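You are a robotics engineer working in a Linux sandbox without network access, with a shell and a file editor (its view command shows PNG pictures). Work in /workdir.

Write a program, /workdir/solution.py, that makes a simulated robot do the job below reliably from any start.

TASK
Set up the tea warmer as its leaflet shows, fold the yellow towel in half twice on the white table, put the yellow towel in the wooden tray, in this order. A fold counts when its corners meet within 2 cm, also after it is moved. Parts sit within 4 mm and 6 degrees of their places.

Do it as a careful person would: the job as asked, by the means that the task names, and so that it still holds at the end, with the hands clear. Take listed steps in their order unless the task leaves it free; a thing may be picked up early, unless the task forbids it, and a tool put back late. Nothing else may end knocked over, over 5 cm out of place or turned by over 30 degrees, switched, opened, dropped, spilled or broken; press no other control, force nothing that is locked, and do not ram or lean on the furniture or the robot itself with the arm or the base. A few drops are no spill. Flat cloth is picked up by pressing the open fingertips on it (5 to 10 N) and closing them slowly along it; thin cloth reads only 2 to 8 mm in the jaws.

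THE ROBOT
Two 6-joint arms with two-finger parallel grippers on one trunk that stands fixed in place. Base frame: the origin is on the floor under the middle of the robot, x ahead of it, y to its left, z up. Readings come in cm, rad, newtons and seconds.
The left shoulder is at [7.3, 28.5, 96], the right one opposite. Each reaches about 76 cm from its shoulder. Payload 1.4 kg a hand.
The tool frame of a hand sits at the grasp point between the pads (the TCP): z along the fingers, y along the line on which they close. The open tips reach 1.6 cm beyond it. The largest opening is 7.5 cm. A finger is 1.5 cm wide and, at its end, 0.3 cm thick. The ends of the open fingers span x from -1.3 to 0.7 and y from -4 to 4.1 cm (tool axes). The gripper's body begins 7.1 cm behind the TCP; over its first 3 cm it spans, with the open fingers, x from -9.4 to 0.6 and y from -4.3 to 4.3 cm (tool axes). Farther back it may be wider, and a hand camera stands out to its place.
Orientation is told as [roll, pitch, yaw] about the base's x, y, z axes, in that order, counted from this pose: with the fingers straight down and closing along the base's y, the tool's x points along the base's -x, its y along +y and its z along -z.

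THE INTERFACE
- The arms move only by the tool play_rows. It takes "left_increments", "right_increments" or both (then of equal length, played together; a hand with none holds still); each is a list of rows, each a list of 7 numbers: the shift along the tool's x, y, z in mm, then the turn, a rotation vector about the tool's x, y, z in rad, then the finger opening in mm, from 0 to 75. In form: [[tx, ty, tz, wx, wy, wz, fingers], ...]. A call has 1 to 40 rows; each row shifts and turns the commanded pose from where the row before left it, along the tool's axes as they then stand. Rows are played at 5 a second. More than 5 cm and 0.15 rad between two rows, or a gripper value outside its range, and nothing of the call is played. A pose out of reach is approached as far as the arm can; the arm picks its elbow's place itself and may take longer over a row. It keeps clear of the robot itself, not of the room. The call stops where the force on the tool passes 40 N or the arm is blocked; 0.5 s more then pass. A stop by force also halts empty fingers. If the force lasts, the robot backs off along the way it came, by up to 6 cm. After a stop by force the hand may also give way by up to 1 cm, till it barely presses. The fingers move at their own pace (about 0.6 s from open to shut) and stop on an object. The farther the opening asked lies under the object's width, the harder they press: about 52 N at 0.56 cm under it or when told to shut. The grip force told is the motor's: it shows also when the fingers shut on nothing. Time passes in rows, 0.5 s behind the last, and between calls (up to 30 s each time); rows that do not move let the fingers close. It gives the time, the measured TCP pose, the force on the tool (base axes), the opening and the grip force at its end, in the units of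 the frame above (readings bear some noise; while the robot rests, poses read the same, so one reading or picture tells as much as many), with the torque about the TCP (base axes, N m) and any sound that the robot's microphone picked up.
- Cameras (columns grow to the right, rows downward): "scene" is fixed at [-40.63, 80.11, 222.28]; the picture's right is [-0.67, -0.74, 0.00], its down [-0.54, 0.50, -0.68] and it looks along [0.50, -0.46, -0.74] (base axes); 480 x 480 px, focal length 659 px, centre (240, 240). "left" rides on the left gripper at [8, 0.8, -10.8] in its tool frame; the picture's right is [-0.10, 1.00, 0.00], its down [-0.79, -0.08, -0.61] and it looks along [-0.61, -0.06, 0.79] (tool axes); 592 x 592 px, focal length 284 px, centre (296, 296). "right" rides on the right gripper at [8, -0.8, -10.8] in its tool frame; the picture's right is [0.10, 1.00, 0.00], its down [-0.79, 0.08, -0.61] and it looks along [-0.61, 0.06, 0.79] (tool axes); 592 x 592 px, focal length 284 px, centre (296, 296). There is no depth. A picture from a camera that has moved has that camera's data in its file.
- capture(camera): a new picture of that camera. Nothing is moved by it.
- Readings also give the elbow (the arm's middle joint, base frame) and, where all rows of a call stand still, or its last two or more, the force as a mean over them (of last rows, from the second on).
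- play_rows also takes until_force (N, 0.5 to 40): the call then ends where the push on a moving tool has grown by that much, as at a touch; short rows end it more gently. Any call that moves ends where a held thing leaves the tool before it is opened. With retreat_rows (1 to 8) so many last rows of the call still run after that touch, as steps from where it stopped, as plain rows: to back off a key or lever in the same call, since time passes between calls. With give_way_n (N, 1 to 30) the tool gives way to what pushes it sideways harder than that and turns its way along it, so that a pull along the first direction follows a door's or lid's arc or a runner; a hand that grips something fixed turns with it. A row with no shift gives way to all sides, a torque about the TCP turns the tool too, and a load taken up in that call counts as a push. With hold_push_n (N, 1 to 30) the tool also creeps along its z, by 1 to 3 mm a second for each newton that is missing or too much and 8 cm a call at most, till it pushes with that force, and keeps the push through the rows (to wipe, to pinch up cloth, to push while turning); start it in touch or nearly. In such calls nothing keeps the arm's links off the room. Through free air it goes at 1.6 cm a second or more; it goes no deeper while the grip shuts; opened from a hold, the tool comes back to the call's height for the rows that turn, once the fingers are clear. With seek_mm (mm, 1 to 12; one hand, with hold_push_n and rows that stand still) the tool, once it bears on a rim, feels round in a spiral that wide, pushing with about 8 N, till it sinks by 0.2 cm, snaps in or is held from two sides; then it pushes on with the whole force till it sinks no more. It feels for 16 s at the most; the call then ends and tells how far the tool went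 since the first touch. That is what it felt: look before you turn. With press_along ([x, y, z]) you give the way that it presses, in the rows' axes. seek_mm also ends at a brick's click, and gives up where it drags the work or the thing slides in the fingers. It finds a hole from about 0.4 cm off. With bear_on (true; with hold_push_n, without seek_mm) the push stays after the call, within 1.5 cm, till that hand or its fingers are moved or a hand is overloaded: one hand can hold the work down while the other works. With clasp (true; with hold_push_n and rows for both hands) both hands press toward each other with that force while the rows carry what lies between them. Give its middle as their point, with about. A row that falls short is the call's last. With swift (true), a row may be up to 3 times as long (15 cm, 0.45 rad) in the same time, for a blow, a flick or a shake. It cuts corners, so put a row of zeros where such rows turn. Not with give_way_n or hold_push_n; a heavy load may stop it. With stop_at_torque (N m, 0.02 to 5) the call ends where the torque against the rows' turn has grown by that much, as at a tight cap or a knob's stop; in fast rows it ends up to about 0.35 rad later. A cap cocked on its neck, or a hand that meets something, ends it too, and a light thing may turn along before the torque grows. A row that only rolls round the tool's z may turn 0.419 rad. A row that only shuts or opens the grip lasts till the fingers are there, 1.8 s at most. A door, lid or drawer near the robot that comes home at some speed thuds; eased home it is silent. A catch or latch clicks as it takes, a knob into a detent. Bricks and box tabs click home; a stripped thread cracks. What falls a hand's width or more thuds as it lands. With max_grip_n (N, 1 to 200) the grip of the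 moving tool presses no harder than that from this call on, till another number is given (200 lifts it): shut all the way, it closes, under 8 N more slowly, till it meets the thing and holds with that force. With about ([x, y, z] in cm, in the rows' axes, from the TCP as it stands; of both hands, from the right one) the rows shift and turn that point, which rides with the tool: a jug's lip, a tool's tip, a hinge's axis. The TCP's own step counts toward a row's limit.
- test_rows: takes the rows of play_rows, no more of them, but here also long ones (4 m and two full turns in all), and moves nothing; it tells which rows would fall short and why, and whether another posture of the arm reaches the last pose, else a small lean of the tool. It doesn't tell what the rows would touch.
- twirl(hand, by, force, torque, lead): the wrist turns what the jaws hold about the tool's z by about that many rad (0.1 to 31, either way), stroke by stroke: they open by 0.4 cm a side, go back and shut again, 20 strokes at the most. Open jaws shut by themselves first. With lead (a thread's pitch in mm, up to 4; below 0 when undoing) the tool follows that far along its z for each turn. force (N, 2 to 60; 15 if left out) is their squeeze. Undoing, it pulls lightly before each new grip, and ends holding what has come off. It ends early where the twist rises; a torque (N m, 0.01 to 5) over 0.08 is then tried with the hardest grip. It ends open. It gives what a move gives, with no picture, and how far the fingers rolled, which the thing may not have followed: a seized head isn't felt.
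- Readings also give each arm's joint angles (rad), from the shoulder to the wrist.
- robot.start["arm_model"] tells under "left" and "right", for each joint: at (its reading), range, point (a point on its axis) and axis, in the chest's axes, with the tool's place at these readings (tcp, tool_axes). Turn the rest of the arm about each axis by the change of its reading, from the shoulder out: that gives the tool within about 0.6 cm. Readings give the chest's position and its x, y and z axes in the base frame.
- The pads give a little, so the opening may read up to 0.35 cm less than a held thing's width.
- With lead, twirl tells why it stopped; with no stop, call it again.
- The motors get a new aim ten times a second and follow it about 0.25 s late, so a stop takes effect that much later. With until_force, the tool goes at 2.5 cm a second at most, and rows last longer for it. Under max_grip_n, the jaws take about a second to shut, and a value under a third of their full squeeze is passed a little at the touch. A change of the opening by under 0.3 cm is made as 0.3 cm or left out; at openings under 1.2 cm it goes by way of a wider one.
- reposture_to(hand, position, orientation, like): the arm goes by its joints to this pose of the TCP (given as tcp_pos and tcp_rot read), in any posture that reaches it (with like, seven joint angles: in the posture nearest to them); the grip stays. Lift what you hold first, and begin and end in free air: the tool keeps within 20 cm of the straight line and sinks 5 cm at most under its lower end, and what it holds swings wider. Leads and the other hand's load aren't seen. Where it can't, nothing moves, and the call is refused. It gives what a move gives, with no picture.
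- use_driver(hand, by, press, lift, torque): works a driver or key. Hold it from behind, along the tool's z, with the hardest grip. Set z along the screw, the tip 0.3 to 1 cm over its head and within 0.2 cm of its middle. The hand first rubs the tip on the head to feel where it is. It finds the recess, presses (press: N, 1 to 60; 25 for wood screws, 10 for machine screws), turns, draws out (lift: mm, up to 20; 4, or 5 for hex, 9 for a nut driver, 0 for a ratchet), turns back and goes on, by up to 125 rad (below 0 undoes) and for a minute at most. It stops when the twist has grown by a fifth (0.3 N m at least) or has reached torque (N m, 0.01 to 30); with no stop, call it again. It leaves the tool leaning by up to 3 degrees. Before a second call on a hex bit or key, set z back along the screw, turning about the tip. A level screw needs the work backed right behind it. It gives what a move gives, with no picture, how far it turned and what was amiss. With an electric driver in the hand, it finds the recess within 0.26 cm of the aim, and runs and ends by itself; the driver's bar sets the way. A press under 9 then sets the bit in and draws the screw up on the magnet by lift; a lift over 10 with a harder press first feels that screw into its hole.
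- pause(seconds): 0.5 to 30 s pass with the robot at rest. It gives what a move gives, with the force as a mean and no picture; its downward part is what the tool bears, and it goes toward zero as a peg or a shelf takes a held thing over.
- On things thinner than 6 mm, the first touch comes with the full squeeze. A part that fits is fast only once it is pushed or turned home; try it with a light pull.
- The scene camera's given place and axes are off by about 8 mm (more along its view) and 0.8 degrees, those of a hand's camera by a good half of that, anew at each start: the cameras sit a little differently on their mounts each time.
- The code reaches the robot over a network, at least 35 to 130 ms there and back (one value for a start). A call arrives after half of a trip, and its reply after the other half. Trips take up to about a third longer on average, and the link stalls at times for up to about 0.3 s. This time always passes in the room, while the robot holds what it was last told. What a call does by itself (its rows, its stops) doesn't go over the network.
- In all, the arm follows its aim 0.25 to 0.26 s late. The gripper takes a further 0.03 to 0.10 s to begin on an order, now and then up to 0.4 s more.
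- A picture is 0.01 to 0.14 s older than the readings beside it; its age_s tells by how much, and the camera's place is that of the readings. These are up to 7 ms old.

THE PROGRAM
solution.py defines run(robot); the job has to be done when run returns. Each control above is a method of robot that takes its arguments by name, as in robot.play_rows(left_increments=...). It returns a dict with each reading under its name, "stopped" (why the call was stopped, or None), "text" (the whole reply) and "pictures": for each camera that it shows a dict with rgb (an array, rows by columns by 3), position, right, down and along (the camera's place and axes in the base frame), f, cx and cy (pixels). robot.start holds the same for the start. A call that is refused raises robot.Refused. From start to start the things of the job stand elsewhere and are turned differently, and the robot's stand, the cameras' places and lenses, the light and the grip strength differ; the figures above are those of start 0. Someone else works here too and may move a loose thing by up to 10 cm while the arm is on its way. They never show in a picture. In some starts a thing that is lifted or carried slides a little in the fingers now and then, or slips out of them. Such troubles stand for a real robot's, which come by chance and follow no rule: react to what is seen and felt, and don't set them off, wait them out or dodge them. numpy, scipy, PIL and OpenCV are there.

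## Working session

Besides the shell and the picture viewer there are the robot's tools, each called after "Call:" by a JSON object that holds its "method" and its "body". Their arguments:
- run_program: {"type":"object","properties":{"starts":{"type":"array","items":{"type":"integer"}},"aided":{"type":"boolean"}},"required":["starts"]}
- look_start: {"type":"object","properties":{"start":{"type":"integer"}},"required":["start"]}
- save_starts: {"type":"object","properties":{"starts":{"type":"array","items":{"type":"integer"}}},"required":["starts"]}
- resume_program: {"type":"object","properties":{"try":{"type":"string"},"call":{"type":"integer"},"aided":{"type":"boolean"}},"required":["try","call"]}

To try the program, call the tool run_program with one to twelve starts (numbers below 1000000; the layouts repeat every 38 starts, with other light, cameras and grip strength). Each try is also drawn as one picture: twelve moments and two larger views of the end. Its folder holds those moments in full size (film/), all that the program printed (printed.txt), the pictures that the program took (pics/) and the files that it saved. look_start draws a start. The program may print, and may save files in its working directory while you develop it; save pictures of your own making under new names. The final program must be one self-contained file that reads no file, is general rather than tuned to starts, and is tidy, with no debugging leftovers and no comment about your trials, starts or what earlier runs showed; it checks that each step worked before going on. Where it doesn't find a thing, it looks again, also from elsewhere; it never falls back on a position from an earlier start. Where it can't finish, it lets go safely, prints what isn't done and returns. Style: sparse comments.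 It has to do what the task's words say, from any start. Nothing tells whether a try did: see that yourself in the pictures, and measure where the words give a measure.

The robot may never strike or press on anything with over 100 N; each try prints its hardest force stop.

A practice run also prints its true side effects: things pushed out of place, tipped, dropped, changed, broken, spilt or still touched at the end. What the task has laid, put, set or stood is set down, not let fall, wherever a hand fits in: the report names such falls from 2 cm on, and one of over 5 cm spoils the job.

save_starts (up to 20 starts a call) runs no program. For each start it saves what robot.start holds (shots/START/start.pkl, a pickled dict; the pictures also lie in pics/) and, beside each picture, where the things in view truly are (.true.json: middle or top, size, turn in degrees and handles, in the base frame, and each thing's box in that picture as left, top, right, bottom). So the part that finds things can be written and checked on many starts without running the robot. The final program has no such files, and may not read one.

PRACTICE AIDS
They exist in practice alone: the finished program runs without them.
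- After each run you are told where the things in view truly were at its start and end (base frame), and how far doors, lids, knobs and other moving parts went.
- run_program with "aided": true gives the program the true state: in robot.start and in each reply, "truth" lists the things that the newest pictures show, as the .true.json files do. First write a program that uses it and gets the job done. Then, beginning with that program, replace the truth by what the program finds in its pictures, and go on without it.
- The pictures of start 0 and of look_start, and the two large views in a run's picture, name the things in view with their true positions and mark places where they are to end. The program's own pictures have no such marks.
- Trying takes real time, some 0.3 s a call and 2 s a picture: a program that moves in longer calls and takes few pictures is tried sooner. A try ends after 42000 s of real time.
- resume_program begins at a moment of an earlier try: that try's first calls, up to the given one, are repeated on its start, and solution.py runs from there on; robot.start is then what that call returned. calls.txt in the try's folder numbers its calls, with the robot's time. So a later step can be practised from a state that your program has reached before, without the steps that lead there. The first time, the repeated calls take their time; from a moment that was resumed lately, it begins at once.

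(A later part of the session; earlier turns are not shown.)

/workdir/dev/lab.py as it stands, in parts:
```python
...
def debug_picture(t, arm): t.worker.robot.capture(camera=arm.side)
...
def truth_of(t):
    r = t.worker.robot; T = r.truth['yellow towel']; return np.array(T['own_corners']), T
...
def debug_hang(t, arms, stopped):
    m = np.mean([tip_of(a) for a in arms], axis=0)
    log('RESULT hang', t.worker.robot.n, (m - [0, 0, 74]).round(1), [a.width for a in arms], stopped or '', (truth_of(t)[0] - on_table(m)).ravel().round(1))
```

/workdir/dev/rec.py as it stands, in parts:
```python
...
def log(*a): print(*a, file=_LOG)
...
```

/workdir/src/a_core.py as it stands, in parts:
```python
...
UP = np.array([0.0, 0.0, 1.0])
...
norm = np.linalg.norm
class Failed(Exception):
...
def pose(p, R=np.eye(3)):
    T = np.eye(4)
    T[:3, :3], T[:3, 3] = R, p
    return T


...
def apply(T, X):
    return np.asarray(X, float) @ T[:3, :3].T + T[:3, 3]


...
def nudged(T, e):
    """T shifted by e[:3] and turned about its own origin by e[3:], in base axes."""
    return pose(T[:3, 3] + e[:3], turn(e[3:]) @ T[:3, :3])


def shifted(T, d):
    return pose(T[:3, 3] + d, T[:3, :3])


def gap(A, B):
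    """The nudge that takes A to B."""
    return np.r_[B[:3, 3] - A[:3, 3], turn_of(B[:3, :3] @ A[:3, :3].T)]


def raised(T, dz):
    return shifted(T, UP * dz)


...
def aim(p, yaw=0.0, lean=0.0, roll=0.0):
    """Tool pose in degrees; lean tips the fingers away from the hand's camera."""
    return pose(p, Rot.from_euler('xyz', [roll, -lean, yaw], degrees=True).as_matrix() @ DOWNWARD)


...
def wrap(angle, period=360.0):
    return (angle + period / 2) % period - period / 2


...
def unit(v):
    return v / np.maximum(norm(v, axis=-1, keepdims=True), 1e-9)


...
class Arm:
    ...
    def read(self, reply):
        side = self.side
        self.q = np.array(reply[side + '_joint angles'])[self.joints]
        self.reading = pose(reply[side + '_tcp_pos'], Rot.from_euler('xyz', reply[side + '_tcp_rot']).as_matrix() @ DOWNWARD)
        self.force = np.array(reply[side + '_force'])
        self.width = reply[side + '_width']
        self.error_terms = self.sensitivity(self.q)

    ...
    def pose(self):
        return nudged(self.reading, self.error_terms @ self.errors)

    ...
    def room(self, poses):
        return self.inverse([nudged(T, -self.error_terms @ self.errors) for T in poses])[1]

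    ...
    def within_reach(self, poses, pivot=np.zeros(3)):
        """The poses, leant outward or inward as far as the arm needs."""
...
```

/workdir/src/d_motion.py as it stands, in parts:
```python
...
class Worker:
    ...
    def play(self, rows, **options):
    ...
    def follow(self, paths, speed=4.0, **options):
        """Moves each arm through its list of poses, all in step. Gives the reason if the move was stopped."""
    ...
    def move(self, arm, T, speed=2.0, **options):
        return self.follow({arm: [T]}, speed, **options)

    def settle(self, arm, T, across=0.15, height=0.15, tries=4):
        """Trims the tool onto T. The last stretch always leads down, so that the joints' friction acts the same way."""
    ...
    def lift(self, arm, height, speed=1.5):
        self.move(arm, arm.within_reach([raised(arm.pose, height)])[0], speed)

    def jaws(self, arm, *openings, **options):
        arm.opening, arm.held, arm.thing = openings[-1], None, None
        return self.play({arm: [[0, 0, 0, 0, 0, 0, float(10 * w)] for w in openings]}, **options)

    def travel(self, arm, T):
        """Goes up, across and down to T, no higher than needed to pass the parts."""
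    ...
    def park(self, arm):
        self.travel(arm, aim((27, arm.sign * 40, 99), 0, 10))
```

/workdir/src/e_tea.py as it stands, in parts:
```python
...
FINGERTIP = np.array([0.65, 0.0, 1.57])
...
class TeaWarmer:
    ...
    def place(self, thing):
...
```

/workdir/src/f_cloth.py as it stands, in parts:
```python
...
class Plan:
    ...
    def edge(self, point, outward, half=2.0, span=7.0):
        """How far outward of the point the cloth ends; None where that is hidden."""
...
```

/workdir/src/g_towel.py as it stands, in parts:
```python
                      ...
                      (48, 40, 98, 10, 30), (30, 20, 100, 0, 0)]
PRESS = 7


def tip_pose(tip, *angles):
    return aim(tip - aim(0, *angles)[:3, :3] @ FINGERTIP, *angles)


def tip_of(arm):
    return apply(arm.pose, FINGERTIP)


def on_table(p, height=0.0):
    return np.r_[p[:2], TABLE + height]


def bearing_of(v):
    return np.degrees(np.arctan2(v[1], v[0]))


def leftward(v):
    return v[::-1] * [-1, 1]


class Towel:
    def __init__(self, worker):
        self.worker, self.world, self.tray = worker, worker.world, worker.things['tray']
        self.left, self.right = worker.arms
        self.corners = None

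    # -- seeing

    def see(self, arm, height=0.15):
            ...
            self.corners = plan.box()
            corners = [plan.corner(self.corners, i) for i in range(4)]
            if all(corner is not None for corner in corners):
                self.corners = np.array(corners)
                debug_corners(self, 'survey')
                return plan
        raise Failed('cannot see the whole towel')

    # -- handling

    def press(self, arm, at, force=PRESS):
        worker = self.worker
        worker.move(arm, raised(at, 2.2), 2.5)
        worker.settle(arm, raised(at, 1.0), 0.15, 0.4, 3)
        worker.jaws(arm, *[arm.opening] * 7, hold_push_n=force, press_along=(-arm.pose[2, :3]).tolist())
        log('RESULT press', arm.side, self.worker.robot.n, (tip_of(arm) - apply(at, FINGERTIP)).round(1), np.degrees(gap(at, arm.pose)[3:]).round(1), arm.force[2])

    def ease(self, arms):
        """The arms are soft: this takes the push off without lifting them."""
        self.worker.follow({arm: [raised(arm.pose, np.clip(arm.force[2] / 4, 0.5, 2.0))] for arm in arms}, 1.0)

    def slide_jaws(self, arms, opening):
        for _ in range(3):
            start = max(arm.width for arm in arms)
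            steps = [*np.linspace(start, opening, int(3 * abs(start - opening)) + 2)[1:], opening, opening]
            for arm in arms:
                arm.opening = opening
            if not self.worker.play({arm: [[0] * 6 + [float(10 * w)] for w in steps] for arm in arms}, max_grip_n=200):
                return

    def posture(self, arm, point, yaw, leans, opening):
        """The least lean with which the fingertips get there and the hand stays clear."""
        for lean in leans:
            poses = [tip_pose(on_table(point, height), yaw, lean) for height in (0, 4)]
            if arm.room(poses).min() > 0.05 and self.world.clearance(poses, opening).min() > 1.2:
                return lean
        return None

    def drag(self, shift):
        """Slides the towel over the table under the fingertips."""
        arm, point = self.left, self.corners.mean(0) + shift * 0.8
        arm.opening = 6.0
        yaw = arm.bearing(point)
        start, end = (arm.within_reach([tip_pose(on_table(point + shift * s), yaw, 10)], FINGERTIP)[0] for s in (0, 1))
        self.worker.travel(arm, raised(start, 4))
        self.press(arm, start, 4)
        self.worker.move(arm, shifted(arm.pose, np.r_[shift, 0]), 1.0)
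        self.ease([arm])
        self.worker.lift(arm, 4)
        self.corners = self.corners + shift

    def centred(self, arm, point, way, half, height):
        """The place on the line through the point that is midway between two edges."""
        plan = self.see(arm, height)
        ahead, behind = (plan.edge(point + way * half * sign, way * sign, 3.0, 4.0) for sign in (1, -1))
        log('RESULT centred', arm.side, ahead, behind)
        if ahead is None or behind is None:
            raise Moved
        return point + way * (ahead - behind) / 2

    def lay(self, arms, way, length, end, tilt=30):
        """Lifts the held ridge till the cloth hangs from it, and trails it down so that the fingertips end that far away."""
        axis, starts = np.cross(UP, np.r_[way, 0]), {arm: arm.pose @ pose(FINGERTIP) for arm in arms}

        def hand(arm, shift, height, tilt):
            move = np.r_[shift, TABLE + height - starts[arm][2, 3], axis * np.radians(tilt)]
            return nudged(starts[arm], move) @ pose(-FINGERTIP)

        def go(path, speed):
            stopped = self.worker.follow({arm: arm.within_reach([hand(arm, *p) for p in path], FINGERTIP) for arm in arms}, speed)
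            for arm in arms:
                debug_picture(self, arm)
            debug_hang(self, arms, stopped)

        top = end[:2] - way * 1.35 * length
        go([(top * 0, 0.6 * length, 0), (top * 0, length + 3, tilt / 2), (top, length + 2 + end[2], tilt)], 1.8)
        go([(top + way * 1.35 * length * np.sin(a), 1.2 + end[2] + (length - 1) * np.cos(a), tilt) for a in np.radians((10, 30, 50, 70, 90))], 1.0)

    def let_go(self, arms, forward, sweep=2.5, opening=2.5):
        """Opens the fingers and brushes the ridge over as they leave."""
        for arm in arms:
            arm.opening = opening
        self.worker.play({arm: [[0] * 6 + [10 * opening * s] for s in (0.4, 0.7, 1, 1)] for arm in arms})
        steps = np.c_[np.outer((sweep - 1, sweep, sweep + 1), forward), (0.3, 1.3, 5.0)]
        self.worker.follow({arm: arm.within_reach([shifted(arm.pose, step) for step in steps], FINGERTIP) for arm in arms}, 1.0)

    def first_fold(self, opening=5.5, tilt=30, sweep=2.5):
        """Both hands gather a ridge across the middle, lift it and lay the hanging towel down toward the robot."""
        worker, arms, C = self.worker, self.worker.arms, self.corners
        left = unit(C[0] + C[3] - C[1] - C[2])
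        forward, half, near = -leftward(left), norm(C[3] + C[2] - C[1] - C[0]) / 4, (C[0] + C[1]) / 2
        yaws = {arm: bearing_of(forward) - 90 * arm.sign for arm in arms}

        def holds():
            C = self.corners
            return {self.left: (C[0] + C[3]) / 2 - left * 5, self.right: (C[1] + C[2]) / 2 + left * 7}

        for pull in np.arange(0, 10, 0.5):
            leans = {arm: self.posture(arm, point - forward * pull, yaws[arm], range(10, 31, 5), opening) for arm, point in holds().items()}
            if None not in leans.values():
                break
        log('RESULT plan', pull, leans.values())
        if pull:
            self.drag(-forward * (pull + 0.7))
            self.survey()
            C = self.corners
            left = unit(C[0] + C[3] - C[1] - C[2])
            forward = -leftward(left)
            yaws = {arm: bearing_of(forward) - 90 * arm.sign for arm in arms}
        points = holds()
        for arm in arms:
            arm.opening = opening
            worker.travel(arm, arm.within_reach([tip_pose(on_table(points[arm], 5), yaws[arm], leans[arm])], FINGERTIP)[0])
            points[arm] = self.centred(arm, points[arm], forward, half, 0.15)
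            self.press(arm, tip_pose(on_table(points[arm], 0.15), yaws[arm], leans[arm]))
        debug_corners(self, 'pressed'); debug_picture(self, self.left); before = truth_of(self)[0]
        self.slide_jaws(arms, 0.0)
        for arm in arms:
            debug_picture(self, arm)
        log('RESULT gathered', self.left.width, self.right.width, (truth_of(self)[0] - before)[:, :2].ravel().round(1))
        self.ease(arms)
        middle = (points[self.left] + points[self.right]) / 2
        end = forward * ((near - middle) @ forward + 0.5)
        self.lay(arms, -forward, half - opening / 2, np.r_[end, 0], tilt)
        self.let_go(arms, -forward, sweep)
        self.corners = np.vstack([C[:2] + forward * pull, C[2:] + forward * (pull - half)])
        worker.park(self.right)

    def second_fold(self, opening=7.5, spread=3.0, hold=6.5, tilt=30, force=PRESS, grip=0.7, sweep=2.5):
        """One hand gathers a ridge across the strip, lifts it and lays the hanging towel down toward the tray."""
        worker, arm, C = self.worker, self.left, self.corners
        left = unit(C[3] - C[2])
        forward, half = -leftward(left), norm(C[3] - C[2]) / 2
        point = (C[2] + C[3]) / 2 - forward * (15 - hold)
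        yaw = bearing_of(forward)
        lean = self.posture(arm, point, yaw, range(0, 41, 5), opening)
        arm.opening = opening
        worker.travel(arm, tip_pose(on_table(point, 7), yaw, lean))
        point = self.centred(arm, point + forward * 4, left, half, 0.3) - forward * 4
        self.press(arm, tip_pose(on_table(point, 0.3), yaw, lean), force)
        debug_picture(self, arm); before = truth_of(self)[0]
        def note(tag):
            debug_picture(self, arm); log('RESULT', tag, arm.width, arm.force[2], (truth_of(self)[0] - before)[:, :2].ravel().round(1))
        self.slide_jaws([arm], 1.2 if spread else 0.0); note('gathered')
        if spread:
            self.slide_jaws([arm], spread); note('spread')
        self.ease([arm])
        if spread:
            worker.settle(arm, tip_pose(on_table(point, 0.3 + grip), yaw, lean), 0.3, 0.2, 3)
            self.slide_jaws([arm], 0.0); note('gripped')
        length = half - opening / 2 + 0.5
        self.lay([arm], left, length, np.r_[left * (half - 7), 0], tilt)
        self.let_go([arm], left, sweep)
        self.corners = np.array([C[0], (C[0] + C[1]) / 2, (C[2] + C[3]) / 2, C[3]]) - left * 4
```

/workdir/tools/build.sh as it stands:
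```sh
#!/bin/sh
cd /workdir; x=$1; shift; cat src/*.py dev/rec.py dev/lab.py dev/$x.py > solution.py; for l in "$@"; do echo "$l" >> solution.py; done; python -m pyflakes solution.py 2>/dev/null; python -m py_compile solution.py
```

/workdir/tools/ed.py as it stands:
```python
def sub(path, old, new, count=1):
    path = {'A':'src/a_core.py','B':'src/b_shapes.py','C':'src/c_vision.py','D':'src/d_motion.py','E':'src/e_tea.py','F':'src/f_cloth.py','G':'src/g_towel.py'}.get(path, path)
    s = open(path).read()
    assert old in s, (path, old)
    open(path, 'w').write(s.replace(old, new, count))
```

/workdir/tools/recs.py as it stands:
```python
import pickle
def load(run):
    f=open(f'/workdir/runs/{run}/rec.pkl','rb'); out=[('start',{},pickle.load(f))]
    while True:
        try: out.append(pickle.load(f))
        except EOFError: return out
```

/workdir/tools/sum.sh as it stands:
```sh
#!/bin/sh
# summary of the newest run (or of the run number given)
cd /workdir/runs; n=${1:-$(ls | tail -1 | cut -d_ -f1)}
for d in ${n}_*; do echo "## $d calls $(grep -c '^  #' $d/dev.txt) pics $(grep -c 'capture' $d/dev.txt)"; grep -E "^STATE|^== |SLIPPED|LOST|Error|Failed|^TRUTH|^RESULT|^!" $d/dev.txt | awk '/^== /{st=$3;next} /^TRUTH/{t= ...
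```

View /workdir/view/m.png

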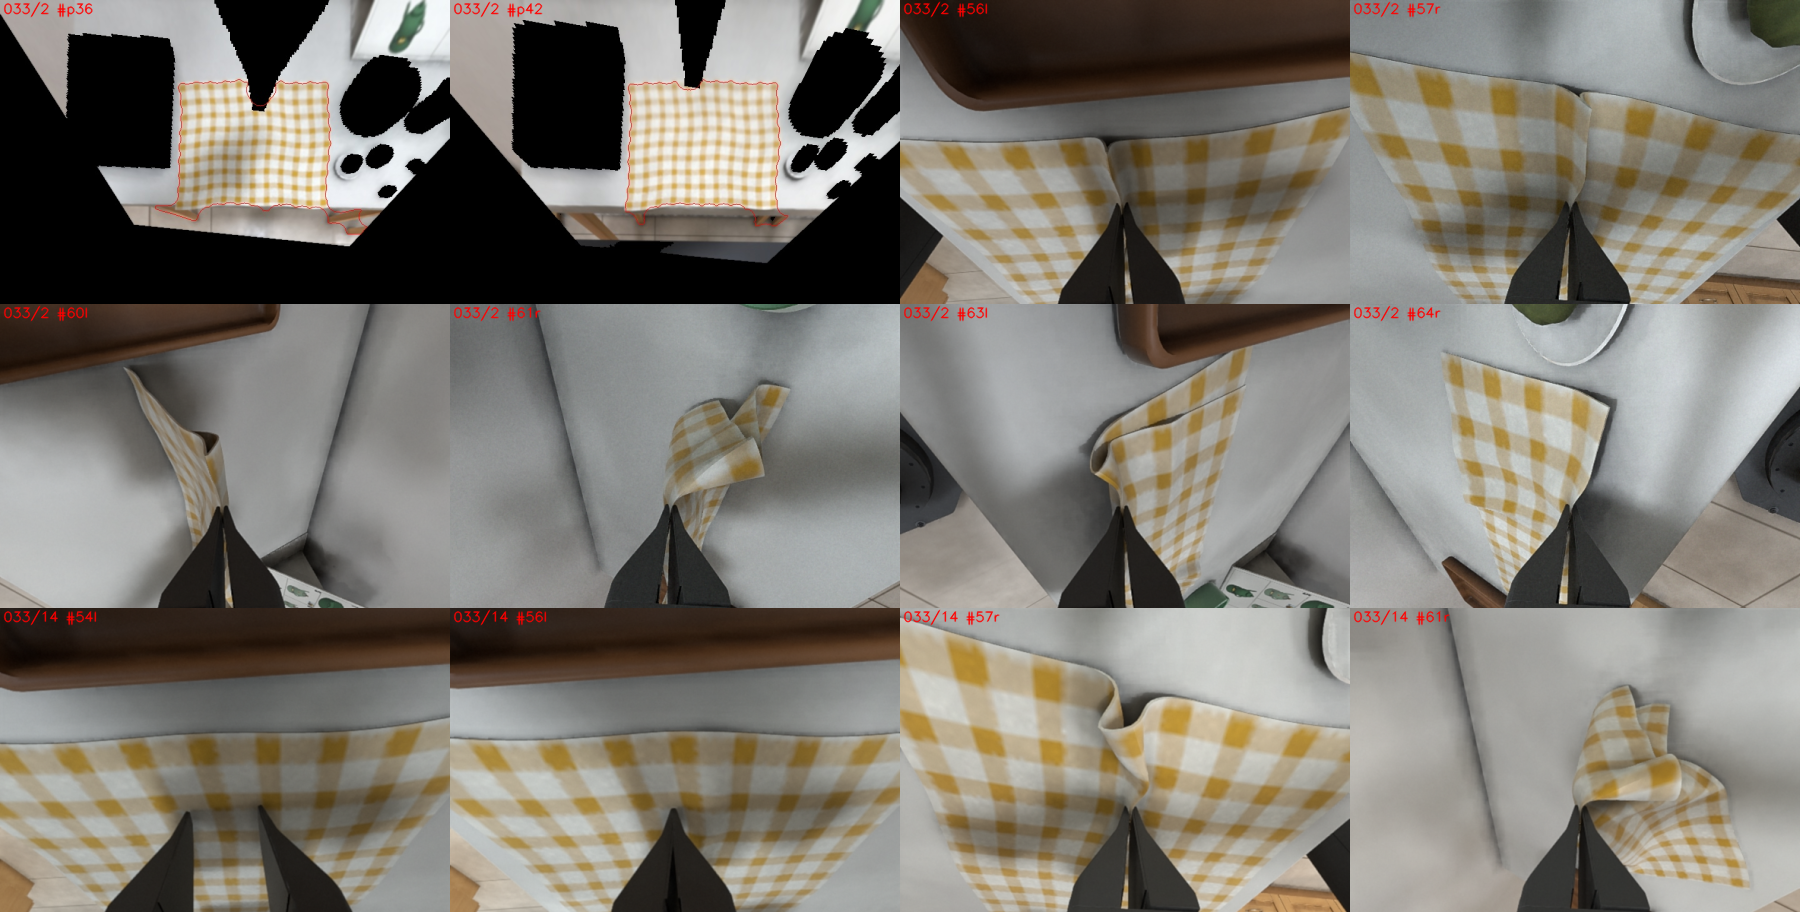

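```bash
cd /workdir && cp src/g_towel.py dev/g_towel_033.txt && python - <<'E'
s=open('src/g_towel.py').read()
s=s[:s.index("    # -- handling")].replace("PRESS = 7\n", """PRESS = 10
# A pinched edge: the hand's yaw and lean, the fingers' opening, and where the corner lay from the inner fingertip (out, left).
Hold = namedtuple('Hold', 'yaw lean opening corner')
""")
s+='''    # -- handling

    def press(self, arm, at, force=PRESS):
        worker = self.worker
        worker.move(arm, raised(at, 2.2), 2.5)
        worker.settle(arm, raised(at, 0.9), 0.15, 0.4, 3)
        self.bear(arm, force)
        log('RESULT press', arm.side, self.worker.robot.n, (tip_of(arm) - apply(at, FINGERTIP)).round(1), np.degrees(gap(at, arm.pose)[3:]).round(1), arm.force[2])

    def bear(self, arm, force):
        self.worker.jaws(arm, *[arm.opening] * 10, hold_push_n=force, press_along=(-arm.pose[2, :3]).tolist())

    def ease(self, arms):
        """The arms are soft: this takes the push off without lifting them."""
        self.worker.follow({arm: [raised(arm.pose, np.clip(arm.force[2] / 4, 0.5, 2.0))] for arm in arms}, 1.0)

    def slide_jaws(self, arms, opening, outward):
        """Shuts or opens the fingers slowly on the cloth; the inner ones stay where they are."""
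        for _ in range(3):
            rows, count = {}, int(3 * max(abs(arm.width - opening) for arm in arms)) + 1
            for arm in arms:
                step = 10 * np.r_[outward, 0] @ arm.reading[:3, :3] * (opening - arm.width) / 2 / count
                widths = np.linspace(arm.width, opening, count + 1)[1:]
                rows[arm] = [[*map(float, step), 0, 0, 0, float(10 * w)] for w in widths] + [[0] * 6 + [10 * opening]] * 2
                arm.opening = opening
            if not self.worker.play(rows, max_grip_n=200):
                return

    def posture(self, arm, point, yaw, opening):
        """The least lean with which the fingertips get there."""
        leans = np.arange(0, 41, 5)
        return leans[np.argmax(np.r_[arm.room([tip_pose(on_table(point, 1), yaw, lean) for lean in leans[:-1]]), 1] > 0.08)]

    def pinch(self, arm, index, outward, inset, opening, flange, layers, force):
        """Gathers a ridge along an edge, that far from a corner. It only rises if both fingertips bear."""
        worker, C, height, slope = self.worker, self.corners, 0.15 * layers, 0.0
        side = leftward(outward) * np.sign((C[index] - C.mean(0)) @ leftward(outward))
        yaw = wrap(bearing_of(outward) + 90 + 45 * arm.sign, 180) - 45 * arm.sign
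        for attempt in range(4):
            arm.opening = opening
            point = C[index] - side * inset - outward * (flange + opening / 2)
            lean = self.posture(arm, point, yaw, opening)
            worker.travel(arm, arm.within_reach([tip_pose(on_table(point, 4 + inset / 2), yaw, lean)], FINGERTIP)[0])
            plan = self.see(arm, height)
            corner = plan.corner(C, index, 6.0)
            beyond = None if corner is None else plan.edge(corner - side * inset, outward, 1.6, 4.0)
            log('   corner', C[index], corner, beyond)
            if beyond is None:
                raise Moved
            if attempt:
                slope += 1.2 * np.sign((corner - C[index]) @ outward + 0.8) * -1
            C[index] = corner
            point = corner - side * inset + outward * (beyond - flange - opening / 2)
            self.press(arm, tip_pose(on_table(point, height), yaw, lean, slope * np.sign(aim(0, yaw)[:2, 1] @ outward)), force)
            reach = corner - tip_of(arm)[:2] + outward * opening / 2
            debug_picture(self, arm); before = truth_of(self)[0]
            self.slide_jaws([arm], 0.0, outward)
            debug_picture(self, arm)
            log('RESULT gathered', arm.width, (truth_of(self)[0] - before)[:, :2].ravel().round(1), 'top', truth_of(self)[1]['top_z'])
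            self.ease([arm])
            if arm.width > 0.1:
                return Hold(yaw, lean, opening, np.array([reach @ outward, reach @ leftward(outward)]))
            worker.lift(arm, 3)
        raise Failed('cannot pinch the towel')

    def carry(self, paths, speed):
        """Takes each hand's fingertips through its (place, height, yaw, lean)."""
        poses = {arm: arm.within_reach([tip_pose(on_table(p, z), yaw, lean) for p, z, yaw, lean in path], FINGERTIP) for arm, path in paths.items()}
        stopped = self.worker.follow(poses, speed)
        for arm in paths:
            debug_picture(self, arm)
        debug_hang(self, list(paths), stopped)

    def fold(self, holds, outward, length, width, edge, way, layers, force, extra=0.0):
        """Lifts the towel by its pinched edge, trails the free edge down at the given place and sets the held one on it.

        `way` is where both edges will point to."""
        arms, swing = list(holds), wrap(bearing_of(way) - bearing_of(outward))
        starts = {arm: tip_of(arm)[:2] for arm in arms}
        middle = np.mean(list(starts.values()), axis=0)
        lanes = {arm: edge + leftward(way) * ((starts[arm] - middle) @ leftward(outward)) for arm in arms}
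        free, half = length - max(hold.corner[0] for hold in holds.values()), length / 2

        def over(arm, *steps):
            return [(lanes[arm] - way * s, z, holds[arm].yaw + swing, 0) for s, z in steps]

        self.carry({arm: [(starts[arm] - outward * s, z, *holds[arm][:2]) for s, z in ((0, 3), (2, free / 2), (1, free + 4))]
                    + over(arm, (-5, free + 4)) for arm in arms}, 2.0)
        self.carry({arm: over(arm, (-4, free + 0.5), (1, free - 1), (6, free - 4.6), (half + 1, free + 0.7 - half)) for arm in arms}, 1.3)
        across = leftward(way) * width / 2
        C = np.array([edge + across, edge - across, edge - across - way * half, edge + across - way * half])

        def goal(arm):
            out, left = holds[arm].corner
            return C[int(left < 0)] - way * (out - extra) - leftward(way) * left

        def look():
            for arm in arms:
                index = int(holds[arm].corner[1] < 0)
                seen = self.see(arm, 0.15 * layers).corner(C, index, 6.0)
                log('   low corner', C[index], seen)
                C[index] = C[index] if seen is None else seen

        def near(arm, back, height):
            yaw = holds[arm].yaw + swing
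            return goal(arm) - way * back, height, yaw, self.posture(arm, goal(arm), yaw, 0)

        look()
        self.carry({arm: [near(arm, 3, 4 + 3 * (layers > 1))] for arm in arms}, 1.3)
        look()
        self.carry({arm: [near(arm, 0.5, 2.2)] for arm in arms}, 1.0)
        self.carry({arm: [near(arm, 0, 1.1)] for arm in arms}, 0.5)
        for arm in arms:
            self.bear(arm, force)
        log('RESULT landed', *[(tip_of(arm) - on_table(goal(arm))).round(1) for arm in arms])
        self.slide_jaws(arms, min(7.5, holds[arms[0]].opening + 0.5), way)
        for arm in arms:
            debug_picture(self, arm)
        debug_hang(self, arms, 'spread')
        self.ease(arms)
        self.worker.follow({arm: arm.within_reach([raised(arm.pose, 5)]) for arm in arms}, 1.5)
        for arm in arms:
            debug_picture(self, arm)
        self.corners = ordered(C)

    def first_fold(self, opening=6.0, flange=1.0, inset=2.5, force=PRESS, land=6):
        C = self.corners.copy()
        left = unit(C[0] + C[3] - C[1] - C[2])
        outward, length, width = leftward(left), norm(C[3] + C[2] - C[1] - C[0]) / 2, norm(C[0] - C[1])
        holds = {arm: self.pinch(arm, index, outward, inset, opening, flange, 1, force) for index, arm in enumerate(self.worker.arms)}
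        self.fold(holds, outward, length, width, (C[0] + C[1]) / 2 - outward * 1.5, outward, 1, land)
        self.worker.park(self.right)

    def second_fold(self, opening=7.0, flange=1.0, inset=7.3, force=PRESS, land=6):
        C = self.corners.copy()
        outward, length, width = unit(C[0] - C[1]), norm(C[0] - C[1]), norm(C[3] + C[2] - C[1] - C[0]) / 2
        hold = self.pinch(self.left, 0, outward, inset, opening, flange, 2, force)
        way = np.array([1.0, 0.0])
        self.fold({self.left: hold}, outward, length, width, C[0] + [length / 2 - 2, -11], way, 2, land)
'''
s=s.replace('''class Towel:''','''def ordered(corners):
    return corners[[np.argmax(corners @ way) for way in ((-1, 1), (-1, -1), (1, -1), (1, 1))]]


class Towel:''')
open('src/g_towel.py','w').write(s)
E
tools/build.sh x13 "VAR={2:({},{}), 14:(dict(opening=4.5),dict(opening=6,flange=.7))}"
```

```text
(no output)
```

Call:
{"method": "run_program", "body": {"starts": [2,14], "aided": true}}

```text
start 2: the program ran to its end; ended at 187 s after 112 calls; force stops 0; side effects: none; picture: runs/034_start2/film.png
truly, at the start (base frame, cm): green tea warmer middle [54.0, -24.5, 76.5], turned -45.0 degrees; tealight middle [42.3, -26.7, 74.8], turned -85.0 degrees; cross grate middle [37.0, -39.5, 74.6], turned -41.0 degrees; green teapot middle [51.7, -51.4, 78.4], turned -172.0 degrees; ginger piece middle [34.2, -28.8, 74.8], turned -87.0 degrees; steel infuser middle [51.6, -36.6, 77.0], turned -94.0 degrees; blooming tea ball middle [39.9, -19.5, 76.0], turned -99.0 degrees; green teapot lid middle [35.8, -56.7, 75.9], turned -76.0 degrees; yellow towel middle [51.5, 2.9, 74.1], its own corners [[35.4, 21.2, 74.2], [36.6, -15.0, 74.3], [66.7, -14.9, 74.1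], [65.5, 21.4, 74.1]], 100% lying open; white table top [56.5, -8.0, 74.0], turned -90.0 degrees; towel tray top [52.9, 33.0, 74.5], turned -1.0 degrees; little dish middle [39.9, -19.5, 74.6], turned -99.0 degrees; gingerbread roof middle [31.5, -80.5, 75.2], turned 0.0 degrees; lower tree half middle [45.5, -76.1, 78.7], turned -90.0 degrees; gingerbread fence middle [40.5, -80.5, 76.9], turned -90.0 degrees; wooden tray middle [52.9, 33.0, 75.2], turned -1.0 degrees
truly, at the end (base frame, cm): green tea warmer middle [54.0, -24.5, 76.5], turned -45.0 degrees; tealight middle [42.3, -26.7, 74.8], turned -85.0 degrees; cross grate middle [37.0, -39.5, 74.6], turned -41.0 degrees; green teapot middle [51.7, -51.4, 78.4], turned -172.0 degrees; ginger piece middle [34.2, -28.8, 74.8], turned -87.0 degrees; steel infuser middle [51.6, -36.6, 77.0], turned -94.0 degrees; blooming tea ball middle [39.9, -19.5, 76.0], turned -99.0 degrees; green teapot lid middle [35.8, -56.7, 75.9], turned -76.0 degrees; yellow towel middle [44.0, 6.0, 75.2], its own corners [[47.6, 15.2, 74.5], [53.8, 8.8, 74.1], [55.4, 7.9, 74.1], [42.8, 12.0, 74.4]], 25% lying open; white table top [56.5, -8.0, 74.0], turned -90.0 degrees; towel tray top [52.9, 33.0, 74.5], turned -1.0 degrees; little dish middle [39.9, -19.5, 74.6], turned -99.0 degrees; wooden tray middle [52.9, 33.0, 75.2], turned -1.0 degrees
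survey
    raise Failed('cannot see the whole towel')
<run_path>.Failed: cannot see the whole towel

start 14: the program ran to its end; ended at 167 s after 107 calls; force stops 0; side effects: none; picture: runs/034_start14/film.png
truly, at the start (base frame, cm): green tea warmer middle [59.0, -34.5, 76.5], turned -45.0 degrees; tealight middle [46.3, -37.3, 74.8], turned -87.0 degrees; cross grate middle [43.6, -50.5, 74.6], turned -55.0 degrees; green teapot middle [58.9, -57.0, 78.4], turned 180.0 degrees; ginger piece middle [39.8, -37.5, 74.8], turned -94.0 degrees; steel infuser middle [61.5, -45.6, 77.0], turned -91.0 degrees; blooming tea ball middle [43.3, -29.8, 76.0], turned -103.0 degrees; green teapot lid middle [43.6, -65.8, 75.9], turned -176.0 degrees; yellow towel middle [56.5, -7.1, 74.1], its own corners [[40.4, 11.2, 74.2], [41.6, -25.0, 74.3], [71.7, -24.9, 74.1], [70.5, 11.4, 74.1]], 100% lying open; white table top [61.5, -18.0, 74.0], turned -90.0 degrees; towel tray top [56.5, 23.5, 74.5], turned 0.0 degrees; little dish middle [43.3, -29.8, 74.6], turned -103.0 degrees; wooden tray middle [56.5, 23.5, 75.2], turned 0.0 degrees
truly, at the end (base frame, cm): green tea warmer middle [59.0, -34.5, 76.5], turned -45.0 degrees; tealight middle [46.3, -37.3, 74.8], turned -87.0 degrees; cross grate middle [43.6, -50.5, 74.6], turned -55.0 degrees; green teapot middle [58.9, -57.0, 78.4], turned 180.0 degrees; ginger piece middle [39.8, -37.5, 74.8], turned -94.0 degrees; steel infuser middle [61.5, -45.6, 77.0], turned -91.0 degrees; blooming tea ball middle [43.3, -29.8, 76.0], turned -103.0 degrees; green teapot lid middle [43.6, -65.8, 75.9], turned -176.0 degrees; yellow towel middle [51.2, -2.8, 75.6], its own corners [[51.0,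 -0.9, 75.9], [56.2, 2.8, 74.3], [55.7, 2.9, 74.1], [47.7, 2.6, 75.5]], 17% lying open; white table top [61.5, -18.0, 74.0], turned -90.0 degrees; towel tray top [56.5, 23.5, 74.5], turned 0.0 degrees; little dish middle [43.3, -29.8, 74.6], turned -103.0 degrees; wooden tray middle [56.5, 23.5, 75.2], turned 0.0 degrees
```

```bash
cd /workdir; tools/sum.sh;  python tools/pm.py 8 230 0,0,592,400 034_start2:28-150
```

```text
## 034_start14 calls 115 pics 51
: STATE state.pkl call 28
: RESULT variant ({'opening': 4.5}, {'opening': 6, 'flange': 0.7})
: RESULT press left 33 [ 0.1 -0.   0.2] [ 0.1  0.  -0.2] 8.4
: RESULT gathered 0.2 [ 3.8  0.1 -0.2  0.6 -0.2  0.4 -0.7  0.4] top 75.5
: RESULT press right 42 [ 0.  -0.1 -0.3] [-0.5 -0.1  0. ] 9.6
: RESULT gathered 0.2 [ 0.   0.   3.5  0.1 -0.6 -0.6  0.5 -0.5] top 75.7
: RESULT hang 49 [38.4 -7.5 28.2] [0.2, 0.2]  [ -2.   17.7  25.4  -0.  -17.7  26.6   0.7 -18.1   2.6  -3.8  15.1   2.6]
: RESULT hang 52 [58.9 -6.5 10.6] [0.2, 0.2]  [ -1.8  17.7   8.8   0.4 -17.8   9.2 -17.9 -19.6   0.1 -19.9  16.4   0.1]
: RESULT hang 57 [50.7 -7.7  3.7] [0.2, 0.2]  [ -0.1  18.3   2.1  -1.  -17.8   2.1 -10.3 -18.8   0.1 -11.2  17.4   0.1]
: RESULT hang 62 [45.6 -8.3  2.1] [0.2, 0.2]  [ -0.9  18.1   0.2  -0.2 -17.8   0.7  -5.7 -18.3   0.1  -6.   17.8   0.1]
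: RESULT hang 65 [45.4 -8.3  1.5] [0.2, 0.2]  [ -1.1  17.8   0.3  -0.1 -17.8   0.2  -5.5 -18.3   0.1  -5.8  17.8   0.1]
: RESULT landed [-0.1  0.2  0.5] [ 0.3 -0.1  0.1]
: RESULT hang 70 [44.5 -8.4  0.4] [5.0, 4.95] spread [  2.3  17.9   0.4  -2.5 -17.6   0.5  -7.1 -17.6   0.1  -2.9  18.2   0.1]
: RESULT fold1 # 77 0-3 [ 5.3 -0.3  0. ] 1-2 [ 4.2 -0.1  0.2] top 76.2 open 0.56
: STATE state1.pkl call 77
: RESULT press left 83 [ 0.2 -0.1 -0.1] [-0.4 -0.7  0.1] 5.5
: RESULT gathered 2.77 [ 0.7 -1.5 -0.1  1.2  0.1  1.1  1.4  0.2] top 76.8
: RESULT hang 89 [52.1  2.3 32.4] [0.36]  [-1.9  1.8 30.2  2.   0.1  3.4  1.2  0.9  0.1 -2.2  4.2 25.9]
: RESULT hang 91 [53.1  1.8 31.6] [0.36]  [-1.6  2.1 29.6  1.9  0.1  2.7  0.8 -0.   0.1 -1.5  4.7 25.4]
: RESULT hang 94 [47.6 -0.5  7.3] [0.36]  [0.6 2.7 6.2 8.6 3.5 0.4 7.  3.4 0.1 2.7 5.5 3.1]
: RESULT hang 97 [51.9 -3.2  2.4] [0.36]  [-0.6  2.5  1.4  4.4  6.3  0.4  2.8  6.3  0.1 -2.5  6.4  1.4]
: RESULT hang 99 [52.5 -3.3  1.5] [0.36]  [-0.7  2.6  0.8  4.1  6.3  0.4  2.6  6.5  0.1 -2.9  6.2  1.4]
: RESULT landed [ 0.3 -0.5  1.1]
: RESULT hang 102 [54.6 -3.6  0.9] [3.94] spread [-2.2  2.3  1.   2.5  6.3  0.4  1.2  6.6  0.1 -5.2  5.6  1.7]
: RESULT fold2 # 107 0-3 [ 3.3 -3.5  0.4] 1-2 [ 0.5 -0.1  0.2] 0-1 [-5.2 -3.7  1.6] 3-2 [-8.  -0.3  1.4] max 8.6 top 78.7 open 0.17
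: STATE state2.pkl call 107

## 034_start2 calls 120 pics 54
: STATE state.pkl call 27
: RESULT variant ({}, {})
: RESULT press left 32 [ 0.1 -0.2  0. ] [ 0.2 -0.  -0. ] 10.7
: RESULT gathered 0.24 [ 4.8 -0.6 -0.5  1.4 -0.6  0.7 -0.8  0.7] top 76.3
: RESULT press right 41 [-0.1 -0.  -0. ] [-0.1 -0.2 -0. ] 9.1
: RESULT gathered 0.24 [ 0.   0.   5.   0.5 -1.3 -1.1  0.7 -1. ] top 76.5
: RESULT hang 48 [33.9  2.6 27. ] [0.24, 0.24]  [ -3.6  17.2  27.7  -0.6 -16.6  25.    0.2 -19.4   4.7  -1.7  16.5   3.8]
: RESULT hang 51 [54.7  2.6  8.9] [0.24, 0.24]  [ -2.4  17.7   9.7  -1.2 -15.8   7.1 -16.6 -19.6   1.4 -20.   16.2   0.1]
: RESULT hang 56 [47.5  0.4  3.9] [0.24, 0.24]  [ -3.8  17.8   4.9  -0.3 -16.5   2.2 -10.7 -18.    1.1 -11.6  18.1   0.1]
: RESULT hang 61 [44.4 -0.   2.3] [0.24, 0.24]  [ -2.9  17.6   3.1  -1.2 -16.8   0.8  -8.2 -17.9   1.2  -8.1  18.2   0.1]
: RESULT hang 64 [44.2 -0.1  1.5] [0.24, 0.24]  [ -3.2  17.7   2.5  -1.1 -16.7   0.3  -8.1 -17.8   1.1  -7.9  18.3   0.1]
: RESULT landed [0.1 0.2 0.5] [0.4 0.  0.3]
: RESULT hang 69 [42.4 -0.1  0.5] [6.45, 6.45] spread [ -5.3  18.3   0.8  -4.3 -15.8   1.6 -10.9 -17.1   1.2  -7.1  18.2   0.1]
: RESULT fold1 # 76 0-3 [ 1.5 -0.2  0.7] 1-2 [6.4 0.9 0.5] top 76.4 open 0.54
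: STATE state1.pkl call 76
: RESULT press left 82 [-0.2 -0.1 -0.1] [-0.3  0.1  0.2] 7.8
: RESULT gathered 0.3 [ 3.2 -2.1 -0.2  0.5  0.   0.9  2.8 -2.1] top 77.3
: RESULT hang 88 [56.7  6.3 31. ] [0.3]  [ 3.5  4.3 29.5 -0.8 -0.3  2.7  0.1  1.3  0.2  2.5  5.4 26. ]
: RESULT hang 90 [33.5  7.  10.5] [0.27]  [ 3.5  4.2  8.5 20.6  1.4  0.1 21.9  0.8  0.1  2.3  5.8  6.4]
: RESULT hang 93 [40.1  7.9  6.9] [0.27]  [ 3.1  4.4  4.6 14.   0.5  0.1 15.3 -0.1  0.1  1.6  5.8  2.4]
: RESULT hang 96 [42.7  7.7  2.3] [0.27]  [ 2.7  4.6  0.1 11.4  0.7  0.1 12.7  0.1  0.1  0.7  5.5  0.1]
: RESULT hang 98 [43.5  7.9  1.4] [0.27]  [ 3.3  4.2  0.1 10.6  0.5  0.1 11.9 -0.1  0.1 -0.1  5.1  0.1]
: RESULT landed [0.3 0.2 0.5]
: RESULT hang 101 [46.6  8.   0.3] [7.51] spread [ 1.4  7.   0.5  7.2  0.7  0.1  8.8 -0.1  0.1 -3.7  4.2  0.4]
:     raise Failed('cannot see the whole towel')
: <run_path>.Failed: cannot see the whole towel
```

View /workdir/view/m.png

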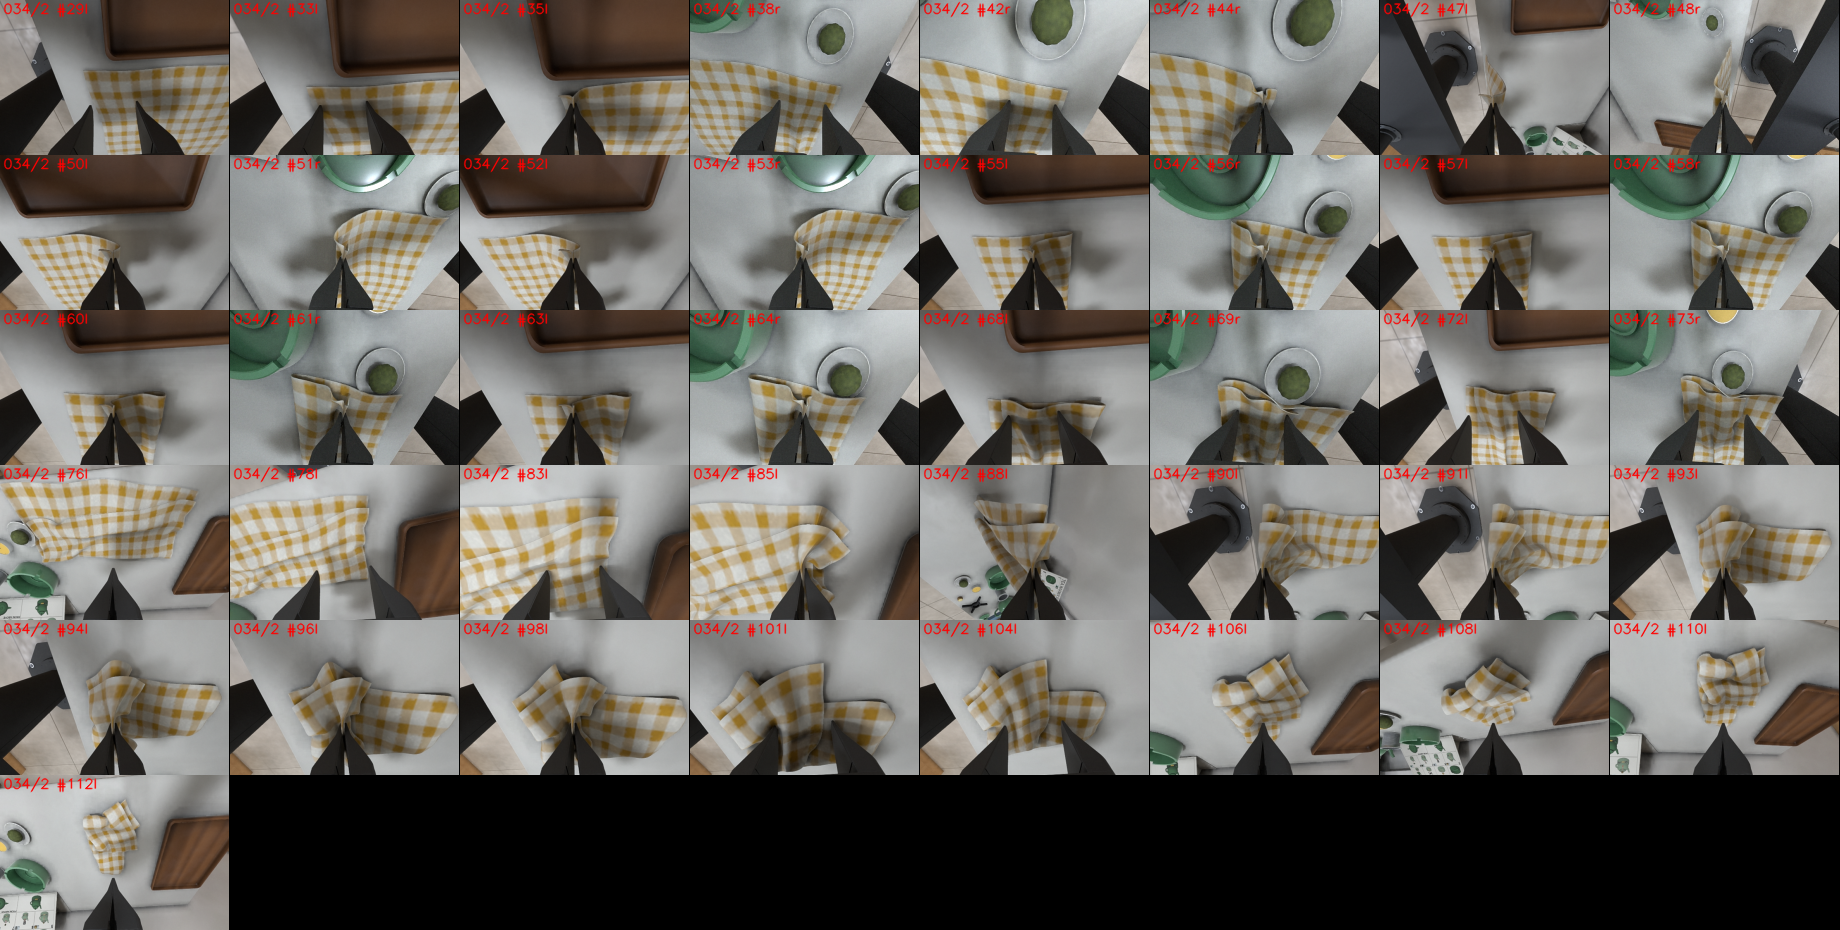

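```bash
cd /workdir && cp src/g_towel.py dev/g_towel_034.txt && python - <<'E'
s=open('src/g_towel.py').read()
s=s[:s.index("    # -- handling")].replace("""# A pinched edge: the hand's yaw and lean, the fingers' opening, and where the corner lay from the inner fingertip (out, left).
Hold = namedtuple('Hold', 'yaw lean opening corner')
""","")
s+='''    # -- handling

    def press(self, arm, at, force=PRESS):
        worker = self.worker
        worker.move(arm, raised(at, 2.2), 2.5)
        worker.settle(arm, raised(at, 0.9), 0.15, 0.4, 3)
        worker.jaws(arm, *[arm.opening] * 10, hold_push_n=force, press_along=(-arm.pose[2, :3]).tolist())
        log('RESULT press', arm.side, self.worker.robot.n, (tip_of(arm) - apply(at, FINGERTIP)).round(1), np.degrees(gap(at, arm.pose)[3:]).round(1), arm.force[2])

    def ease(self, arm):
        """The arm is soft: this takes the push off without lifting it."""
        self.worker.move(arm, raised(arm.pose, np.clip(arm.force[2] / 4, 0.3, 2.5)), 1.0)

    def slide_jaws(self, arms, opening, outward=np.zeros(2), pace=3):
        """Shuts or opens the fingers slowly. Given the outer one's side, the inner one stays where it is."""
        for _ in range(3):
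            rows, count = {}, int(pace * max(abs(arm.width - opening) for arm in arms)) + 1
            for arm in arms:
                step = 10 * np.r_[outward, 0] @ arm.reading[:3, :3] * (opening - arm.width) / 2 / count
                widths = np.linspace(arm.width, opening, count + 1)[1:]
                rows[arm] = [[*map(float, step), 0, 0, 0, float(10 * w)] for w in widths] + [[0] * 6 + [10 * opening]] * 3
                arm.opening = opening
            if not self.worker.play(rows, max_grip_n=200):
                return

    def lean_for(self, arm, point, yaw):
        """The least lean with which the fingertips get there."""
        leans = np.arange(0, 41, 5)
        return leans[np.argmax(np.r_[arm.room([tip_pose(on_table(point, 1), yaw, lean) for lean in leans[:-1]]), 1] > 0.08)]

    def hover(self, arm, point, height, yaw, opening):
        arm.opening, lean = opening, self.lean_for(arm, point, yaw)
        self.worker.travel(arm, arm.within_reach([tip_pose(on_table(point, height), yaw, lean)], FINGERTIP)[0])
        return lean

    def carry(self, paths, speed):
        stopped = self.worker.follow({arm: arm.within_reach(path, FINGERTIP) for arm, path in paths.items()}, speed)
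        for arm in paths:
            debug_picture(self, arm)
        debug_hang(self, list(paths), stopped)

    def pleat(self, arm, index, outward, yaw, opening, flange, inset):
        """Gathers a pleat along an edge beside a corner and gives the corner's former place from the inner fingertip.

        The cloth only rises if both fingertips bear. After a miss it has moved with the lower one."""
        C, side, slope = self.corners, -leftward(outward) * arm.sign, 0.0
        for attempt in range(4):
            lean = self.hover(arm, C[index] - side * inset - outward * (flange + opening / 2), 5, yaw, opening)
            corner = self.see(arm).corner(C, index, 6.0)
            log('   corner', C[index], corner)
            if corner is None:
                raise Moved
            slope += 1.2 * np.sign((C[index] - corner) @ outward - 0.8) * (attempt > 0)
            C[index] = corner
            point = corner - side * inset - outward * (flange + opening / 2)
            self.press(arm, tip_pose(on_table(point, 0.15), yaw, lean, slope * np.sign(aim(0, yaw)[:2, 1] @ outward)))
            reach = corner - tip_of(arm)[:2] + outward * opening / 2
            debug_picture(self, arm); before = truth_of(self)[0]
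            self.slide_jaws([arm], 0.0, outward)
            debug_picture(self, arm)
            log('RESULT gathered', arm.width, (truth_of(self)[0] - before)[:, :2].ravel().round(1), 'top', truth_of(self)[1]['top_z'])
            self.ease(arm)
            if arm.width > 0.1:
                return reach
            self.worker.lift(arm, 3)
        raise Failed('cannot pinch the towel')

    def first_fold(self, opening=4.5, flange=1.0, inset=2.5, pleat=1.3, land=0.6):
        """Both hands lift the towel by its near edge, trail the other edge down in that place and set theirs on it."""
        worker, arms, C = self.worker, self.worker.arms, self.corners.copy()
        left = unit(C[0] - C[1])
        back, length = leftward(left), norm(C[3] + C[2] - C[1] - C[0]) / 2
        yaws = {arm: bearing_of(-back) - 90 * arm.sign for arm in arms}
        reach = {arm: self.pleat(arm, i, back, yaws[arm], opening, flange, inset) for i, arm in enumerate(arms)}
        starts = {arm: tip_of(arm)[:2] for arm in arms}
        free, half = length - flange - opening, length / 2

        def trail(steps, speed):
            self.carry({arm: [tip_pose(on_table(starts[arm] - back * (s + 1.5 - flange - opening) + left * y, z), yaws[arm]) for s, y, z in steps]
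                        for arm in arms}, speed)

        trail([(4, 0, 3), (5, 0, free / 2), (1, 0.5, free + 4), (-5, 1.3, free + 4)], 2.0)
        trail([(-4, 1.3, free + 0.5), (1, 1.3, free - 1), (6, 1.3, free - 4.6), (half + 1, 1.3, free + 0.7 - half)], 1.3)
        C -= back * np.array([[1.5], [1.5], [1.5 - half], [1.5 - half]])

        def approach(behind, height, speed):
            goals = {arm: C[i] - reach[arm] + back * (pleat - behind) for i, arm in enumerate(arms)}
            self.carry({arm: [tip_pose(on_table(goals[arm], height), yaws[arm], self.lean_for(arm, goals[arm], yaws[arm]))] for arm in arms}, speed)
            log('   landed', *[(tip_of(arm) - on_table(goals[arm])).round(1) for arm in arms])

        for behind, height in ((4, 4), (0.5, 2.0)):
            for i, arm in enumerate(arms):
                seen = self.see(arm).corner(C, i, 6.0)
                log('   low corner', C[i], seen)
                C[i] = C[i] if seen is None else seen
            approach(behind, height, 1.2)
        approach(0, land, 0.5)
        self.slide_jaws(arms, opening + 0.5, back, 1.5)
        for arm in arms:
            debug_picture(self, arm)
        debug_hang(self, arms, 'opened')
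        self.carry({arm: [raised(arm.pose, 5)] for arm in arms}, 1.5)
        self.corners = C
        worker.park(self.right)

    def lay(self, arm, way, length, end, floor=0.0, tilt=30):
        """Lifts the held ridge till the cloth hangs from it, and trails it down so that the fingertips end at that place."""
        axis, start = np.cross(UP, np.r_[way, 0]), arm.pose @ pose(FINGERTIP)

        def hand(point, height, tilt):
            return nudged(start, np.r_[on_table(point, height) - start[:3, 3], axis * np.radians(tilt)]) @ pose(-FINGERTIP)

        here, top = start[:2, 3], end - way * 1.3 * length
        self.carry({arm: [hand(here, 0.6 * length, 0), hand(here, length + 4 + floor, 0), hand(top, length + 4 + floor, 0)]}, 1.8)
        self.carry({arm: [hand(top + way * 1.3 * length * np.sin(a), 1.2 + floor + (length - 0.5) * np.cos(a), tilt * np.sin(a))
                          for a in np.radians((0, 20, 40, 55, 70, 90))]}, 1.0)

    def let_go(self, arm, forward, sweep=2.5, opening=3.0):
        """Opens the fingers and brushes the ridge over as they leave."""
        self.worker.jaws(arm, *[opening * s for s in (0.4, 0.7, 1, 1)])
        steps = np.c_[np.outer((sweep - 1, sweep, sweep + 1), forward), (0.3, 1.3, 5.0)]
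        self.carry({arm: [shifted(arm.pose, step) for step in steps]}, 1.0)

    def second_fold(self, strokes=(7.5,), hold=7.0, tilt=35, force=PRESS, pace=3, sweep=2.5):
        """One hand gathers a ridge across the strip, lifts it and lays the hanging towel down toward the tray."""
        worker, arm, C = self.worker, self.left, self.corners
        forward = -leftward(unit(C[0] - C[1]))
        self.hover(arm, (C[0] + C[1]) / 2 + forward * (hold - 3), 14, bearing_of(forward), strokes[0])
        plan = self.see(arm, 0.3)
        seen = [plan.corner(C, i) for i in (0, 1)]
        log('RESULT open corners', C[:2].ravel().round(1), seen[0], seen[1], truth_of(self)[0][:, :2].ravel())
        C[:2] = [C[i] if seen[i] is None else seen[i] for i in (0, 1)]
        left, half = unit(C[0] - C[1]), norm(C[0] - C[1]) / 2
        forward = -leftward(left)
        point, yaw = (C[0] + C[1]) / 2 + forward * hold, bearing_of(forward)
        lean = self.lean_for(arm, point, yaw)
        for count, opening in enumerate(strokes):
            if count:
                worker.move(arm, raised(arm.pose, 0.6), 1.0)
                self.slide_jaws([arm], opening, pace=1)
            self.press(arm, tip_pose(on_table(point, 0.3), yaw, lean), force)
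            debug_picture(self, arm); before = truth_of(self)[0]
            self.slide_jaws([arm], 0.0 if count == len(strokes) - 1 else 1.5, pace=pace)
            debug_picture(self, arm); log('RESULT gathered', arm.width, arm.force[2], (truth_of(self)[0] - before)[:, :2].ravel().round(1))
            self.ease(arm)
        length = half - sum(strokes) / 2 + len(strokes)
        self.lay(arm, left, length, point + left * (half - 7), 0, tilt)
        self.let_go(arm, left, sweep)
        self.corners = np.array([C[0], (C[0] + C[1]) / 2, (C[2] + C[3]) / 2, C[3]]) - left * 4
'''
open('src/g_towel.py','w').write(s)
E
tools/build.sh x13 "VAR={2:({},{}), 14:({},dict(force=4,pace=1)), 3:(dict(opening=3.5,pleat=1),dict(strokes=(7.5,5)))}"
```

```text
(no output)
```

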